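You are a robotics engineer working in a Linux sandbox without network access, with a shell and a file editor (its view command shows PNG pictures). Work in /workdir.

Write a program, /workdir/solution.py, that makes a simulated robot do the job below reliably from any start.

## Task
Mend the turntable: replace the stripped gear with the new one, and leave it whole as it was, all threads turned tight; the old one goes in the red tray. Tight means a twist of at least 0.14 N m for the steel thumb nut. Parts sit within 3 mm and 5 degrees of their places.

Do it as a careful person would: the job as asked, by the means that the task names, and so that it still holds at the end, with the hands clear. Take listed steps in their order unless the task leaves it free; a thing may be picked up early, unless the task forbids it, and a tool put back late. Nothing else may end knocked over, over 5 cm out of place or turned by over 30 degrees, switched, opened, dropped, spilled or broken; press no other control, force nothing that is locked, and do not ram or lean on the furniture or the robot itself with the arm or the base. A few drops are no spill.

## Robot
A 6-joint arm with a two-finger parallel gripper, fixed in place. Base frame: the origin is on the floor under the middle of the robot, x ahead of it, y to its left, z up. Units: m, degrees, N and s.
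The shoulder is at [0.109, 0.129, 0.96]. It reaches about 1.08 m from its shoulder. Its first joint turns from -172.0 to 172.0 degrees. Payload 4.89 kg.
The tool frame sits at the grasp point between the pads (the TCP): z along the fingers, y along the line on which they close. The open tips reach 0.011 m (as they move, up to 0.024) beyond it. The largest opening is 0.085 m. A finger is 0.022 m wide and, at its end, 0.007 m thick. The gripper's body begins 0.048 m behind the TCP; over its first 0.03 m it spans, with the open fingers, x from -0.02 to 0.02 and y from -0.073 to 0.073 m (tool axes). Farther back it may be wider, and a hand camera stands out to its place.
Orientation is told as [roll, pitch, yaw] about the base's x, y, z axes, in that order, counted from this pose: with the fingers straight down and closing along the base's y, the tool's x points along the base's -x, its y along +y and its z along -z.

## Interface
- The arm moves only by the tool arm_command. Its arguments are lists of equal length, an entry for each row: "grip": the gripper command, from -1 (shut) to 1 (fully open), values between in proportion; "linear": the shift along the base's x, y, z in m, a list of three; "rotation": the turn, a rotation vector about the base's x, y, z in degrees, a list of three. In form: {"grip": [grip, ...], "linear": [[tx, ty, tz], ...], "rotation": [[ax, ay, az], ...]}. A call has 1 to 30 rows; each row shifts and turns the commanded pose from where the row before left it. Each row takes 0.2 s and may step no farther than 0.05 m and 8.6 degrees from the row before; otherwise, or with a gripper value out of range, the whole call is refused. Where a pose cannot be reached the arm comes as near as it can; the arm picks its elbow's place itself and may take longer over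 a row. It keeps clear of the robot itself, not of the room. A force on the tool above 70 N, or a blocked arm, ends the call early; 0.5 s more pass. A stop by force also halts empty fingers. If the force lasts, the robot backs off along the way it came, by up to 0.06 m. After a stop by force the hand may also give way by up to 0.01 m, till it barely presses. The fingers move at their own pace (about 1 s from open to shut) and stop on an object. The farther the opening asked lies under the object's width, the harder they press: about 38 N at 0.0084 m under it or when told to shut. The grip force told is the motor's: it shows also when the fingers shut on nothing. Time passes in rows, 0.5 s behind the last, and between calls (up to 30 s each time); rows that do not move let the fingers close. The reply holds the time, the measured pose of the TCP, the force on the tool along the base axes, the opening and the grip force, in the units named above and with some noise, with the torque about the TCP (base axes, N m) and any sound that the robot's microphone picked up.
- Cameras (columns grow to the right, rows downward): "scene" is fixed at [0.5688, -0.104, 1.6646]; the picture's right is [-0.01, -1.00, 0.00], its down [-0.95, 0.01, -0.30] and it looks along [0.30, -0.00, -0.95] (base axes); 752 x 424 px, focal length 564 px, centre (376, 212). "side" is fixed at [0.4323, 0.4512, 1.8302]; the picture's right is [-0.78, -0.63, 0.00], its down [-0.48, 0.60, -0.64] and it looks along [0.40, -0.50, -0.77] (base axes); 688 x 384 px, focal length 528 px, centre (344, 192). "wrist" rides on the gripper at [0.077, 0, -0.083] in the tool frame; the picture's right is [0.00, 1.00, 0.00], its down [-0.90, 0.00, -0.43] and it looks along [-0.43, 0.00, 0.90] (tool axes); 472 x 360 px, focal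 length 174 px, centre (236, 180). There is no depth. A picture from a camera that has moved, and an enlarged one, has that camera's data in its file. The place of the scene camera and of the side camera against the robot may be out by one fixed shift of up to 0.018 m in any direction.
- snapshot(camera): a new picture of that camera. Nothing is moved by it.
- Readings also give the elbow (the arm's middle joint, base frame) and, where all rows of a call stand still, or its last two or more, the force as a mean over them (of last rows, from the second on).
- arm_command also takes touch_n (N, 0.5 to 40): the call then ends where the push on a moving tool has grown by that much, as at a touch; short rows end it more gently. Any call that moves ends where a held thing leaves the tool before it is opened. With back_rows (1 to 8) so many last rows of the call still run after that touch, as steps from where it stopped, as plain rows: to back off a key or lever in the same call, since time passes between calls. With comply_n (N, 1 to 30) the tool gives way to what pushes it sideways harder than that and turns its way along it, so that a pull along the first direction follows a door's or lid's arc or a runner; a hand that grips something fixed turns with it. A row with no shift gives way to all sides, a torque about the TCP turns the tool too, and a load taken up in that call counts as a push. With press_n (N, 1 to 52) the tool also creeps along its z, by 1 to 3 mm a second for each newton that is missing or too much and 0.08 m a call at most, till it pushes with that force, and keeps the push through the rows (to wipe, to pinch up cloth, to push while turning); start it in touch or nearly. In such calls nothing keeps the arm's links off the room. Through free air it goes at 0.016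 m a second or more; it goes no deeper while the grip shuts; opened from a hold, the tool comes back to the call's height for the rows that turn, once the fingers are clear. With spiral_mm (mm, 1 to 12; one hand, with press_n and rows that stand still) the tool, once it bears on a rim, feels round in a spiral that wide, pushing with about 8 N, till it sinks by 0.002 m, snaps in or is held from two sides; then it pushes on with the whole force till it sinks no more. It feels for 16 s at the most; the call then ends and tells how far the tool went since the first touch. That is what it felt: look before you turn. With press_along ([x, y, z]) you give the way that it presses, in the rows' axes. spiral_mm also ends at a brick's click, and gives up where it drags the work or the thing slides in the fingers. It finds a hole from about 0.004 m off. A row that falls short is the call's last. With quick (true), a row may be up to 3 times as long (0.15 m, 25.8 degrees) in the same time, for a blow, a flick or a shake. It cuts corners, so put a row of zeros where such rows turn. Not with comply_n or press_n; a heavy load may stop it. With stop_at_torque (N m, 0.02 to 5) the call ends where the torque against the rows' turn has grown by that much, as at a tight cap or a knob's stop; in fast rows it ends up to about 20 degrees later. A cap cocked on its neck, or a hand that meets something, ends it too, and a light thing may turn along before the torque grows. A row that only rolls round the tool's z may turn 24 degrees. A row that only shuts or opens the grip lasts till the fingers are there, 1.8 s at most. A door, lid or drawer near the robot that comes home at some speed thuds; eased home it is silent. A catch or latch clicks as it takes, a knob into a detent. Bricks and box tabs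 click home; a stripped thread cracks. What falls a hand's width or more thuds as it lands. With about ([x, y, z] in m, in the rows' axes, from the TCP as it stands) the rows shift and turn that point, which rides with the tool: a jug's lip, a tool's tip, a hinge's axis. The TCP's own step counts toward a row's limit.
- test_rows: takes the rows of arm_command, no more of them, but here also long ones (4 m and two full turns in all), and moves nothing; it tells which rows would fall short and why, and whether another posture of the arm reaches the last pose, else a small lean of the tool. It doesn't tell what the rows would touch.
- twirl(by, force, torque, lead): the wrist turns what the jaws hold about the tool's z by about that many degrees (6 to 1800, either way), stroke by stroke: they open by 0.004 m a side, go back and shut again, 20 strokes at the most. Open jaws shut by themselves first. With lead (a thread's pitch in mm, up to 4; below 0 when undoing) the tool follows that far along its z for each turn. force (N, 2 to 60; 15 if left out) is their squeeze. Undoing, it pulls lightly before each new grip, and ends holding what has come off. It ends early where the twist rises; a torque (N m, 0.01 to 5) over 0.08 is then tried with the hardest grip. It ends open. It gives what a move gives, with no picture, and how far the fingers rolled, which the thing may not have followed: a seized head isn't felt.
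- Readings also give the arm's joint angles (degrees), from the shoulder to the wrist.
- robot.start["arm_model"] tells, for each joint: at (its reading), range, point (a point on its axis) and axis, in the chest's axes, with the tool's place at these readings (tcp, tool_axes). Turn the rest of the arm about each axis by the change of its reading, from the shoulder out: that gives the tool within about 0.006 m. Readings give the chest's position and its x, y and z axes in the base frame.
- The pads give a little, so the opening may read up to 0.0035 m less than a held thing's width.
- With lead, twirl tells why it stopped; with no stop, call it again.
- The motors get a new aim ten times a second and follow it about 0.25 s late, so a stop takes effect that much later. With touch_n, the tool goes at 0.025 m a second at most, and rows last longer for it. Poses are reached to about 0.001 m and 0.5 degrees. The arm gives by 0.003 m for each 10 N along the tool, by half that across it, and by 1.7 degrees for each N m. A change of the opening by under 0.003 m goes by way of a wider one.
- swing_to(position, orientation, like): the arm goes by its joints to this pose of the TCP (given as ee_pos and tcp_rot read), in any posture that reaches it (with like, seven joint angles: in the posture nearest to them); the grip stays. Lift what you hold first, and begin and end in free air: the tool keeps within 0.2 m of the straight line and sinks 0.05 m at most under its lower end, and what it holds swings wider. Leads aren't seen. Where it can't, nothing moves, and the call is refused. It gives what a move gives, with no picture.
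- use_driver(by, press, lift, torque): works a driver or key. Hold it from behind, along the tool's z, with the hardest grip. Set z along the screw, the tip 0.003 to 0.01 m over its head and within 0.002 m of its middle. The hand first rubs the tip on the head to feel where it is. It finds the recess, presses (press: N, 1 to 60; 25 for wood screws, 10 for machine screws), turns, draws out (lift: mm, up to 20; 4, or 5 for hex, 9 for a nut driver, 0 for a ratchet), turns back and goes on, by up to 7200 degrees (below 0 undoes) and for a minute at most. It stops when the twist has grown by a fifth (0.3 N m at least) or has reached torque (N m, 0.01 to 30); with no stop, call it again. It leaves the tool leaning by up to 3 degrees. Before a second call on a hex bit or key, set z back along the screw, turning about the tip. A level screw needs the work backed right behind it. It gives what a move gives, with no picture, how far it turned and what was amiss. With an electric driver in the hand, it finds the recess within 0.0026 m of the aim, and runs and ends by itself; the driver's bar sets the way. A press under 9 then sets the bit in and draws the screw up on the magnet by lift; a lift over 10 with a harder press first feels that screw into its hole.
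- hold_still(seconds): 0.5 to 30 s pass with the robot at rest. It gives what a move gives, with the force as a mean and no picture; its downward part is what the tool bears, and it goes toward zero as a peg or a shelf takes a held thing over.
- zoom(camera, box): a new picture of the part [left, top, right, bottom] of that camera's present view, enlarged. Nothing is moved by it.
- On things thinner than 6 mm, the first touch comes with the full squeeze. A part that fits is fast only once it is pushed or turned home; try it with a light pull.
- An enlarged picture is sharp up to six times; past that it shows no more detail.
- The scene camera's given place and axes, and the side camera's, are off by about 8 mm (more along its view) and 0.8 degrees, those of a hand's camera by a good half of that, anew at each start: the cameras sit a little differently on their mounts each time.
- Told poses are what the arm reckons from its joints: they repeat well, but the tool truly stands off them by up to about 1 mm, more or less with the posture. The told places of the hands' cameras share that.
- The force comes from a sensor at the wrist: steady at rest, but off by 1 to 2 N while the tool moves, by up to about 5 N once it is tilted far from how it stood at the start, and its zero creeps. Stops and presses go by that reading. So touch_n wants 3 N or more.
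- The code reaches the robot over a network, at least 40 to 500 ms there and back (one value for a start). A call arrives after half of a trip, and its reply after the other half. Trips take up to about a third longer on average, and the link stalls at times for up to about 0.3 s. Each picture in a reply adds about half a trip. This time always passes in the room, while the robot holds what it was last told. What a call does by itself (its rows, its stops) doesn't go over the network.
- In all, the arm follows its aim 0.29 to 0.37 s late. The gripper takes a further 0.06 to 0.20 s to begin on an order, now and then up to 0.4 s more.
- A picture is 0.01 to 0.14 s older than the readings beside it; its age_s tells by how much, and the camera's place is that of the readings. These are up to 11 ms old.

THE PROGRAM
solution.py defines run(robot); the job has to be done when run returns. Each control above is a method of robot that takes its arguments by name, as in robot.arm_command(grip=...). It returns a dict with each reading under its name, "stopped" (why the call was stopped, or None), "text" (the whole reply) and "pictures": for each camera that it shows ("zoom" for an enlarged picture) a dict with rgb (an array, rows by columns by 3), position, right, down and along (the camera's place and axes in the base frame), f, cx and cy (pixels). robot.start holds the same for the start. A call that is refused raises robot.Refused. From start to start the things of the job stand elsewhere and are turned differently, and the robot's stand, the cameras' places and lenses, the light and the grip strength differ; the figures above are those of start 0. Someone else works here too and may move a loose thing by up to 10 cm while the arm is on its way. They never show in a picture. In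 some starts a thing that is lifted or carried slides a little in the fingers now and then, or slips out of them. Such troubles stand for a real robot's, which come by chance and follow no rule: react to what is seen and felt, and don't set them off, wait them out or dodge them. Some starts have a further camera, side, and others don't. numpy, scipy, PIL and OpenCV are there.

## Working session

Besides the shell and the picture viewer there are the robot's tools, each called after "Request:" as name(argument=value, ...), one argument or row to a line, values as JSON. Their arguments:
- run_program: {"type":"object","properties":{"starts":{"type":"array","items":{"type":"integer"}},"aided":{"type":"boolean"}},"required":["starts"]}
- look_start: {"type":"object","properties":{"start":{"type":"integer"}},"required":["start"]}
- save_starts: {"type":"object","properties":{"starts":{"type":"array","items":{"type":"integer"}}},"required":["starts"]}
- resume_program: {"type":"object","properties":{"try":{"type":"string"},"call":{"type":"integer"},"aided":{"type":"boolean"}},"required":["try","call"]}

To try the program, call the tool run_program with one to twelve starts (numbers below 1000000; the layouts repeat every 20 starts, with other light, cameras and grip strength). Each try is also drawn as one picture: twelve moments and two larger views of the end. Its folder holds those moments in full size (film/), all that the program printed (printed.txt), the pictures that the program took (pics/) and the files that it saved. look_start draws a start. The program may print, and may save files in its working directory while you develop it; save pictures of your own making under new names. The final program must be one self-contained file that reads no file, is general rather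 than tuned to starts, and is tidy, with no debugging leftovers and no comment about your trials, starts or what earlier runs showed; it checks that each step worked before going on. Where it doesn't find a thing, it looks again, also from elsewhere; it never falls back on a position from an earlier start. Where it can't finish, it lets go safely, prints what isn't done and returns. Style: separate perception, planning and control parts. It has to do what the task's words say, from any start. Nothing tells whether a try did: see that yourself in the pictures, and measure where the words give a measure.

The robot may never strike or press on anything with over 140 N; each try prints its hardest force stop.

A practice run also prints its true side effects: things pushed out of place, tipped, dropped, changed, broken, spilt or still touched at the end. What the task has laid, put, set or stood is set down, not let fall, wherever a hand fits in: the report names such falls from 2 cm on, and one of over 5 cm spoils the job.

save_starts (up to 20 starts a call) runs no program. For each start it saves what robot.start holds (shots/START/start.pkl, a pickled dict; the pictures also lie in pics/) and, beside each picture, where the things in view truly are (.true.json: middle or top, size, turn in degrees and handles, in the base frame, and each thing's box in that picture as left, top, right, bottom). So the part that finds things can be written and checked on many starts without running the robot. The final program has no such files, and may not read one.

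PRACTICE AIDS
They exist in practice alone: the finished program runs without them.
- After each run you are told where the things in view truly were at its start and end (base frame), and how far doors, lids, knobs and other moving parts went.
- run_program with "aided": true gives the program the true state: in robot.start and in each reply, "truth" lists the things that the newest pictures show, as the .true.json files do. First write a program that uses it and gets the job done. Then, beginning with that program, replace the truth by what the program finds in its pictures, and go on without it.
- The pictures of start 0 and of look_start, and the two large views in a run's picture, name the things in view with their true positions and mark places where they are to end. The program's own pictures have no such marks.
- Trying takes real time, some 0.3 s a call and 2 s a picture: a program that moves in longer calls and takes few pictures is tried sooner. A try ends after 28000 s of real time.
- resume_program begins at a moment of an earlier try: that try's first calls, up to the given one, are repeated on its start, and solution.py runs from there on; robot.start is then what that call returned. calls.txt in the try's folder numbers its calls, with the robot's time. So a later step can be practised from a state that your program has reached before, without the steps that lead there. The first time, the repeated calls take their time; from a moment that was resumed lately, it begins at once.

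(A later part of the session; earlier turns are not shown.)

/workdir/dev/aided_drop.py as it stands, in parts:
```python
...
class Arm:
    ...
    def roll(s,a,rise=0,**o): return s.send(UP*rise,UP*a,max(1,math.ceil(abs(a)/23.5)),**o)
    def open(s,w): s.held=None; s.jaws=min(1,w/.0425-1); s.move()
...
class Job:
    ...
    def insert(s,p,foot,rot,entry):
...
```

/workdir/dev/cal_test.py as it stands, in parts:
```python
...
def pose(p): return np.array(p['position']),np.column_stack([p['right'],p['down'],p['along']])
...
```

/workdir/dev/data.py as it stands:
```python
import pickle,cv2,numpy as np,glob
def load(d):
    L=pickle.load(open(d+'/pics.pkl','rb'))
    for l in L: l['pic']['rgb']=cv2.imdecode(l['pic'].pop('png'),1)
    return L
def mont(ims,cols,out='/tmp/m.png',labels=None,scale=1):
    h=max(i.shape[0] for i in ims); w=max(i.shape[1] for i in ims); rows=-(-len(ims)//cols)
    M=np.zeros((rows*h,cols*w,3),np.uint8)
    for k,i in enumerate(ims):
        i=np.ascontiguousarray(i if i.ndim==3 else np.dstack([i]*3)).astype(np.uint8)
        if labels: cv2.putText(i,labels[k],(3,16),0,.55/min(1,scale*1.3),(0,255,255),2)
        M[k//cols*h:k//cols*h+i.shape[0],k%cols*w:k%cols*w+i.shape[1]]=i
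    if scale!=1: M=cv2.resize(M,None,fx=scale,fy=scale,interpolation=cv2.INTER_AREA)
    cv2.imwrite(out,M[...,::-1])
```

View /tmp/m.png

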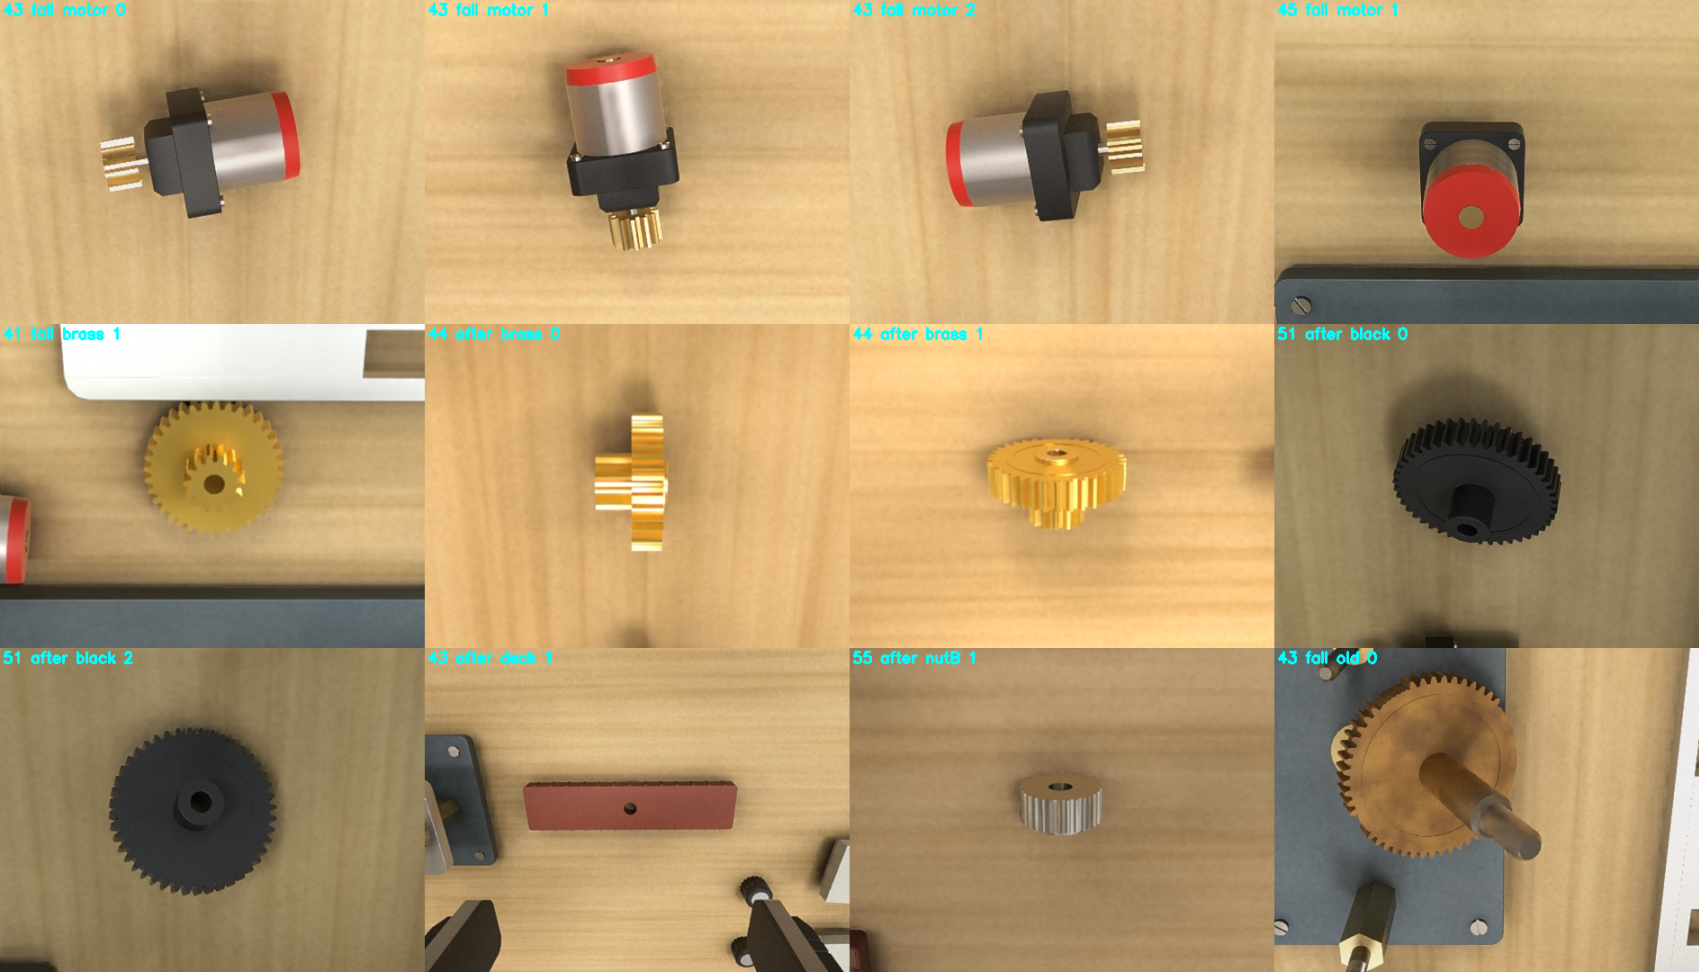

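```bash
mkdir -p /workdir/dev/src && cd /workdir && cat > dev/src/0_head.py <<'E'
"""Mends the turntable: takes it apart, swaps the stripped gear, builds it up again.

Parts of this file:
  geometry    poses, and shapes made of prisms
  models      the turntable's parts, the things beside it, the hand
  perception  fits those shapes to the edges in pictures
  planning    free bench space, grasps and carrying paths
  control     moves of the arm, fitting by touch, turning nuts
  job         the order of work, its checks and its recoveries
"""
import itertools
import math
from dataclasses import dataclass

import cv2
import numpy as np
from numpy.lib.stride_tricks import sliding_window_view
from scipy.optimize import least_squares
from scipy.spatial.transform import Rotation

MM = 0.001
UP = np.array([0.0, 0.0, 1.0])


class Trouble(Exception):
    """A step cannot be finished."""


class Slipped(Exception):
    """The held part has left the fingers."""


E
cat > dev/src/1_geometry.py <<'E'
# ---------------------------------------------------------------- geometry

def turn(axis, degrees):
    """The matrix of a turn about the axis 'x', 'y' or 'z'."""
    return Rotation.from_euler(axis, degrees, degrees=True).as_matrix()


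def turn_between(start, end):
    """The rotation vector, in degrees, that takes one set of axes to another."""
    return Rotation.from_matrix(end @ start.T).as_rotvec(degrees=True)


def wrap(angle, period=360.0):
    return (angle + period / 2) % period - period / 2


def unit(vector):
    return vector / np.maximum(np.linalg.norm(vector, axis=-1, keepdims=True), 1e-12)


def bearing(vector):
    return math.degrees(math.atan2(vector[1], vector[0]))


def apart(a, b):
    """The distance of two points as seen from above."""
    return math.hypot(a[0] - b[0], a[1] - b[1])


def at_height(point, z):
    return np.array([point[0], point[1], z])


class Pose:
    """A place and three axes (the matrix's columns)."""

    def __init__(self, at, axes=np.eye(3)):
        self.at = np.asarray(at, float)
        self.axes = np.asarray(axes, float)

    @staticmethod
    def upright(at, yaw):
        return Pose(at, turn('z', yaw))

    def __matmul__(self, other):
        return Pose(self.out(other.at), self.axes @ other.axes)

    def inverse(self):
        return Pose(-self.at @ self.axes, self.axes.T)

    def out(self, points):
        """Points of this frame, in the frame outside it."""
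        return np.asarray(points) @ self.axes.T + self.at

    def into(self, points):
        """Points of the frame outside, in this frame."""
        return (np.asarray(points) - self.at) @ self.axes

    def shifted(self, shift):
        return Pose(self.at + shift, self.axes)

    @property
    def yaw(self):
        return bearing(self.axes[:, 1]) - 90.0

    @property
    def tilt(self):
        return math.degrees(math.acos(np.clip(self.axes[2, 2], -1, 1)))


def circle(diameter, x=0.0, y=0.0):
    """A polygon, in mm, whose sides touch the circle at their middles."""
    sides = 4 * int(np.clip(diameter / 5 + 2, 3, 10))
    angles = (np.arange(sides) + 0.5) * 2 * np.pi / sides
    radius = diameter / 2 / math.cos(np.pi / sides)
    return np.column_stack([x + radius * np.cos(angles), y + radius * np.sin(angles)])


def box(length, width, x=0.0, y=0.0, corner=0.0):
    """A rectangle, in mm; its corners are cut as if rounded with that radius."""
    a, b, cut = length / 2, width / 2, 0.586 * corner
    quarter = np.array([(a, b - cut), (a - cut, b)] if corner else [(a, b)])
    half = np.vstack([quarter, quarter[::-1] * (-1, 1)])
    return np.vstack([half, -half]) + (x, y)


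@dataclass(frozen=True, eq=False)
class Prism:
    """A convex outline between two heights, in mm.

    A mark (a hole, a screw head, a rail) is only seen as lines on the faces named by 'low' and 'high'.
    """
    outline: np.ndarray
    low: float
    high: float
    mark: bool = False

    def moved(self, x, z):
        low, high = (None if level is None else level + z for level in (self.low, self.high))
        return Prism(self.outline + (x, 0.0), low, high, self.mark)


def mark(outline, low, high):
    return Prism(outline, low, high, mark=True)


class Shape:
    """A rigid thing made of prisms: its edges, what it hides and the room it takes."""

    CREASE, MARK, CONTOUR = range(3)

    def __init__(self, *prisms, spacing=3.0):
        self.prisms = prisms
        edges, planes, corners = [], [], []
        for prism in prisms:
            sides = np.roll(prism.outline, -1, axis=0) - prism.outline
            outward = np.column_stack([unit(sides)[:, 1], -unit(sides)[:, 0], np.zeros(len(sides))])
            edges += self._rim_edges(prism, sides, outward, spacing)
            if not prism.mark:
                edges += self._upright_edges(prism, outward, spacing)
                walls = np.column_stack([outward, np.sum(outward[:, :2] * prism.outline, axis=1) * MM])
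                planes.append(np.vstack([walls, (0, 0, 1, prism.high * MM), (0, 0, -1, -prism.low * MM)]))
                corners += [(x, y, z) for x, y in prism.outline for z in (prism.low, prism.high)]
        points, steps, self.face_a, self.face_b, self.kind = (np.array(column) for column in zip(*edges))
        self.points, self.steps = points * MM, steps * MM
        self.planes = np.vstack(planes)
        self.first_planes = np.cumsum([0] + [len(group) for group in planes[:-1]])
        self.corners = np.array(corners) * MM
        self.middle = (self.corners.min(0) + self.corners.max(0)) / 2
        self.size = np.ptp(self.corners, axis=0)
        self.radius = np.linalg.norm(self.corners - self.middle, axis=1).max()

    def _rim_edges(self, prism, sides, outward, spacing):
        edges = []
        for start, side, normal in zip(prism.outline, sides, outward):
            count = max(1, round(np.linalg.norm(side) / spacing))
            for share, (z, cap) in itertools.product((np.arange(count) + 0.5) / count,
                                                     ((prism.low, -UP), (prism.high, UP))):
                if z is not None:
                    edges.append((np.r_[start + share * side, z], np.r_[side / count, 0.0], cap, normal,
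                                  self.MARK if prism.mark else self.CREASE))
        return edges

    def _upright_edges(self, prism, outward, spacing):
        count = max(1, round((prism.high - prism.low) / spacing))
        step = (prism.high - prism.low) / count
        return [(np.r_[corner, prism.low + (k + 0.5) * step], UP * step, before, after, self.CONTOUR)
                for corner, before, after in zip(prism.outline, np.roll(outward, 1, axis=0), outward)
                for k in range(count)]

    def seen_from(self, eye):
        """The indices of the edge points that show from a point of the shape's frame."""
        rays = unit(eye - self.points)
        a, b = np.sum(rays * self.face_a, axis=1), np.sum(rays * self.face_b, axis=1)
        facing = np.choose(self.kind, [(a > 0) | (b > 0.1), a > 0.25, a * b < 0])
        facing = np.flatnonzero(facing)
        return facing[~self.hides(self.points[facing], eye)]

    def hides(self, points, eye):
        """Whether the shape lies between each point and the eye."""
        normals = self.planes[:, :3].T
        outside = points @ normals - self.planes[:, 3] + 0.3 * MM
        climb = (eye - points) @ normals
        crossing = -outside / np.where(np.abs(climb) < 1e-12, 1e-12, climb)
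        inward = climb < -1e-12
        enter = np.maximum.reduceat(np.where(inward, crossing, 0.0), self.first_planes, axis=1)
        leave = np.minimum.reduceat(np.where(inward, 1.0, crossing), self.first_planes, axis=1)
        return np.any(np.maximum(enter, 0.0) < leave, axis=1)

    def gap_to(self, points):
        """About how far each point lies outside the shape; below zero inside."""
        outside = points @ self.planes[:, :3].T - self.planes[:, 3]
        return np.maximum.reduceat(outside, self.first_planes, axis=1).min(axis=1)

    def lowest(self, pose):
        return pose.out(self.corners)[:, 2].min()

    def highest(self, pose):
        return pose.out(self.corners)[:, 2].max()


E
cat > /tmp/ortho.py <<'E'
import sys; sys.path.insert(0,'/workdir/dev')
from data import *
a=np.radians(25.5); RM=np.column_stack([[0,1,0],[-np.cos(a),0,-np.sin(a)],[-np.sin(a),0,np.cos(a)]])
def ortho(l,c,hx,hy,res):
    p=l['pic']; R=np.column_stack([p[k] for k in('right','down','along')]); t=l['pos']+R@RM.T@[.077,0,-.083]
    X,Y=np.meshgrid(np.arange(-hx,hx,res),np.arange(-hy,hy,res))
    d=(np.dstack([c[0]+Y,c[1]+X,X*0+c[2]])-t)@R
    return cv2.remap(p['rgb'],(p['cx']+p['f']*d[...,0]/d[...,2]-.5).astype('f'),(p['cy']+p['f']*d[...,1]/d[...,2]-.5).astype('f'),1)
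E
python3 - <<'E'
exec(open('/tmp/ortho.py').read())
L=load('runs/014_start45')
g=lambda tag,k=0:[l for l in L if l['tag']==tag][k]
tr=lambda l,n:[t for t in l['truth'] if t['name']==n][0]['centre']
ims=[]
l=g('close fall plate',1); c=tr(l,'aluminium bearing plate'); ims.append(ortho(l,[c[0],c[1],.790],.125,.05,.0002))
l=g('close fall deck',1); c=tr(l,'turntable deck'); ims.append(ortho(l,[c[0],c[1],.754],.125,.03,.0002))
L=load('runs/013_start25'); l=[l for l in L if l['tag']=='held old'][0]
mont(ims,1)
E
```

```text
(no output)
```

View /tmp/m.png

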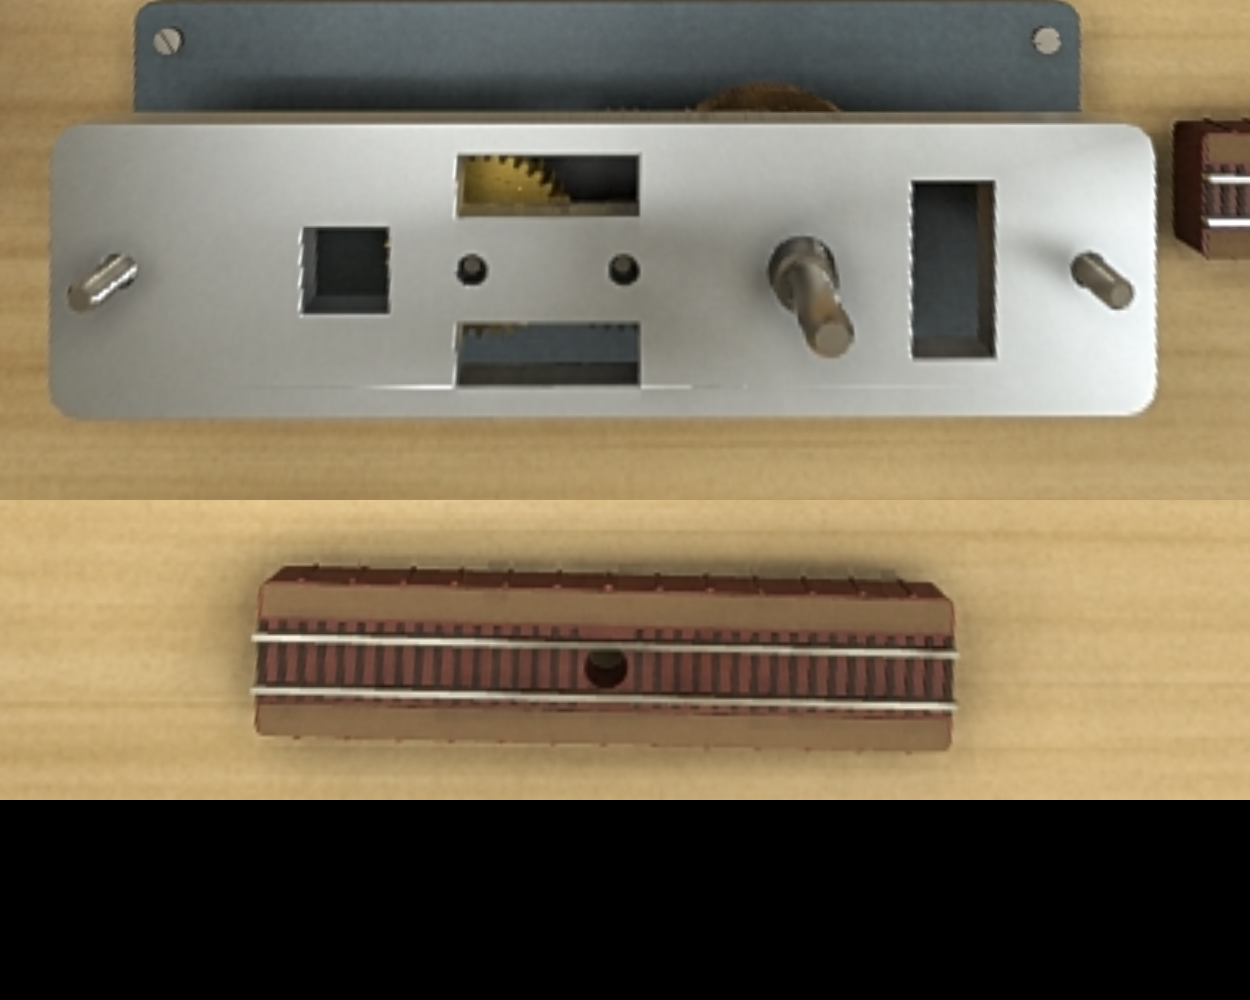

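```bash
cd /workdir && ls -la . dev dev/src && cat dev/src/0_head.py dev/src/1_geometry.py
```

```text
.:
total 48
drwxr-xr-x  7 agent agent  4096 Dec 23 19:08 .
drwxr-xr-x 22 root  root   4096 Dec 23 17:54 ..
drwxr-xr-x  3 agent agent  4096 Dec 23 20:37 dev
drwxr-xr-x  2 agent agent  4096 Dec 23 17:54 pics
drwxr-xr-x 48 agent agent  4096 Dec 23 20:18 runs
drwxr-xr-x 22 agent agent  4096 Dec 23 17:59 shots
-rw-r--r--  1 agent agent 15391 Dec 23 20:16 solution.py
drwxr-xr-x  3 agent agent  4096 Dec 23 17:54 start0

dev:
total 68
drwxr-xr-x 3 agent agent  4096 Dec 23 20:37 .
drwxr-xr-x 7 agent agent  4096 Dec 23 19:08 ..
-rw-r--r-- 1 agent agent 15799 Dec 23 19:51 aided1.py
-rw-r--r-- 1 agent agent 15391 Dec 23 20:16 aided_drop.py
-rw-r--r-- 1 agent agent  1061 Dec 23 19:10 cal_diag.py
-rw-r--r-- 1 agent agent  2137 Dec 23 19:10 cal_test.py
-rw-r--r-- 1 agent agent  1112 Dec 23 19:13 cal_test2.py
-rw-r--r-- 1 agent agent   761 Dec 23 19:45 data.py
-rw-r--r-- 1 agent agent  1996 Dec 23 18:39 ex_common.py
-rw-r--r-- 1 agent agent  2850 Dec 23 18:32 lib0.py
drwxr-xr-x 2 agent agent  4096 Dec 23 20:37 src

dev/src:
total 20
drwxr-xr-x 2 agent agent 4096 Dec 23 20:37 .
drwxr-xr-x 3 agent agent 4096 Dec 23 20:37 ..
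-rw-r--r-- 1 agent agent  886 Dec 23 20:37 0_head.py
-rw-r--r-- 1 agent agent 7188 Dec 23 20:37 1_geometry.py
"""Mends the turntable: takes it apart, swaps the stripped gear, builds it up again.

Parts of this file:
  geometry    poses, and shapes made of prisms
  models      the turntable's parts, the things beside it, the hand
  perception  fits those shapes to the edges in pictures
  planning    free bench space, grasps and carrying paths
  control     moves of the arm, fitting by touch, turning nuts
  job         the order of work, its checks and its recoveries
"""
import itertools
import math
from dataclasses import dataclass

import cv2
import numpy as np
from numpy.lib.stride_tricks import sliding_window_view
from scipy.optimize import least_squares
from scipy.spatial.transform import Rotation

MM = 0.001
UP = np.array([0.0, 0.0, 1.0])


class Trouble(Exception):
    """A step cannot be finished."""


class Slipped(Exception):
    """The held part has left the fingers."""


# ---------------------------------------------------------------- geometry

def turn(axis, degrees):
    """The matrix of a turn about the axis 'x', 'y' or 'z'."""
    return Rotation.from_euler(axis, degrees, degrees=True).as_matrix()


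def turn_between(start, end):
    """The rotation vector, in degrees, that takes one set of axes to another."""
    return Rotation.from_matrix(end @ start.T).as_rotvec(degrees=True)


def wrap(angle, period=360.0):
    return (angle + period / 2) % period - period / 2


def unit(vector):
    return vector / np.maximum(np.linalg.norm(vector, axis=-1, keepdims=True), 1e-12)


def bearing(vector):
    return math.degrees(math.atan2(vector[1], vector[0]))


def apart(a, b):
    """The distance of two points as seen from above."""
    return math.hypot(a[0] - b[0], a[1] - b[1])


def at_height(point, z):
    return np.array([point[0], point[1], z])


class Pose:
    """A place and three axes (the matrix's columns)."""

    def __init__(self, at, axes=np.eye(3)):
        self.at = np.asarray(at, float)
        self.axes = np.asarray(axes, float)

    @staticmethod
    def upright(at, yaw):
        return Pose(at, turn('z', yaw))

    def __matmul__(self, other):
        return Pose(self.out(other.at), self.axes @ other.axes)

    def inverse(self):
        return Pose(-self.at @ self.axes, self.axes.T)

    def out(self, points):
        """Points of this frame, in the frame outside it."""
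        return np.asarray(points) @ self.axes.T + self.at

    def into(self, points):
        """Points of the frame outside, in this frame."""
        return (np.asarray(points) - self.at) @ self.axes

    def shifted(self, shift):
        return Pose(self.at + shift, self.axes)

    @property
    def yaw(self):
        return bearing(self.axes[:, 1]) - 90.0

    @property
    def tilt(self):
        return math.degrees(math.acos(np.clip(self.axes[2, 2], -1, 1)))


def circle(diameter, x=0.0, y=0.0):
    """A polygon, in mm, whose sides touch the circle at their middles."""
    sides = 4 * int(np.clip(diameter / 5 + 2, 3, 10))
    angles = (np.arange(sides) + 0.5) * 2 * np.pi / sides
    radius = diameter / 2 / math.cos(np.pi / sides)
    return np.column_stack([x + radius * np.cos(angles), y + radius * np.sin(angles)])


def box(length, width, x=0.0, y=0.0, corner=0.0):
    """A rectangle, in mm; its corners are cut as if rounded with that radius."""
    a, b, cut = length / 2, width / 2, 0.586 * corner
    quarter = np.array([(a, b - cut), (a - cut, b)] if corner else [(a, b)])
    half = np.vstack([quarter, quarter[::-1] * (-1, 1)])
    return np.vstack([half, -half]) + (x, y)


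@dataclass(frozen=True, eq=False)
class Prism:
    """A convex outline between two heights, in mm.

    A mark (a hole, a screw head, a rail) is only seen as lines on the faces named by 'low' and 'high'.
    """
    outline: np.ndarray
    low: float
    high: float
    mark: bool = False

    def moved(self, x, z):
        low, high = (None if level is None else level + z for level in (self.low, self.high))
        return Prism(self.outline + (x, 0.0), low, high, self.mark)


def mark(outline, low, high):
    return Prism(outline, low, high, mark=True)


class Shape:
    """A rigid thing made of prisms: its edges, what it hides and the room it takes."""

    CREASE, MARK, CONTOUR = range(3)

    def __init__(self, *prisms, spacing=3.0):
        self.prisms = prisms
        edges, planes, corners = [], [], []
        for prism in prisms:
            sides = np.roll(prism.outline, -1, axis=0) - prism.outline
            outward = np.column_stack([unit(sides)[:, 1], -unit(sides)[:, 0], np.zeros(len(sides))])
            edges += self._rim_edges(prism, sides, outward, spacing)
            if not prism.mark:
                edges += self._upright_edges(prism, outward, spacing)
                walls = np.column_stack([outward, np.sum(outward[:, :2] * prism.outline, axis=1) * MM])
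                planes.append(np.vstack([walls, (0, 0, 1, prism.high * MM), (0, 0, -1, -prism.low * MM)]))
                corners += [(x, y, z) for x, y in prism.outline for z in (prism.low, prism.high)]
        points, steps, self.face_a, self.face_b, self.kind = (np.array(column) for column in zip(*edges))
        self.points, self.steps = points * MM, steps * MM
        self.planes = np.vstack(planes)
        self.first_planes = np.cumsum([0] + [len(group) for group in planes[:-1]])
        self.corners = np.array(corners) * MM
        self.middle = (self.corners.min(0) + self.corners.max(0)) / 2
        self.size = np.ptp(self.corners, axis=0)
        self.radius = np.linalg.norm(self.corners - self.middle, axis=1).max()

    def _rim_edges(self, prism, sides, outward, spacing):
        edges = []
        for start, side, normal in zip(prism.outline, sides, outward):
            count = max(1, round(np.linalg.norm(side) / spacing))
            for share, (z, cap) in itertools.product((np.arange(count) + 0.5) / count,
                                                     ((prism.low, -UP), (prism.high, UP))):
                if z is not None:
                    edges.append((np.r_[start + share * side, z], np.r_[side / count, 0.0], cap, normal,
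                                  self.MARK if prism.mark else self.CREASE))
        return edges

    def _upright_edges(self, prism, outward, spacing):
        count = max(1, round((prism.high - prism.low) / spacing))
        step = (prism.high - prism.low) / count
        return [(np.r_[corner, prism.low + (k + 0.5) * step], UP * step, before, after, self.CONTOUR)
                for corner, before, after in zip(prism.outline, np.roll(outward, 1, axis=0), outward)
                for k in range(count)]

    def seen_from(self, eye):
        """The indices of the edge points that show from a point of the shape's frame."""
        rays = unit(eye - self.points)
        a, b = np.sum(rays * self.face_a, axis=1), np.sum(rays * self.face_b, axis=1)
        facing = np.choose(self.kind, [(a > 0) | (b > 0.1), a > 0.25, a * b < 0])
        facing = np.flatnonzero(facing)
        return facing[~self.hides(self.points[facing], eye)]

    def hides(self, points, eye):
        """Whether the shape lies between each point and the eye."""
        normals = self.planes[:, :3].T
        outside = points @ normals - self.planes[:, 3] + 0.3 * MM
        climb = (eye - points) @ normals
        crossing = -outside / np.where(np.abs(climb) < 1e-12, 1e-12, climb)
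        inward = climb < -1e-12
        enter = np.maximum.reduceat(np.where(inward, crossing, 0.0), self.first_planes, axis=1)
        leave = np.minimum.reduceat(np.where(inward, 1.0, crossing), self.first_planes, axis=1)
        return np.any(np.maximum(enter, 0.0) < leave, axis=1)

    def gap_to(self, points):
        """About how far each point lies outside the shape; below zero inside."""
        outside = points @ self.planes[:, :3].T - self.planes[:, 3]
        return np.maximum.reduceat(outside, self.first_planes, axis=1).min(axis=1)

    def lowest(self, pose):
        return pose.out(self.corners)[:, 2].min()

    def highest(self, pose):
        return pose.out(self.corners)[:, 2].max()
```

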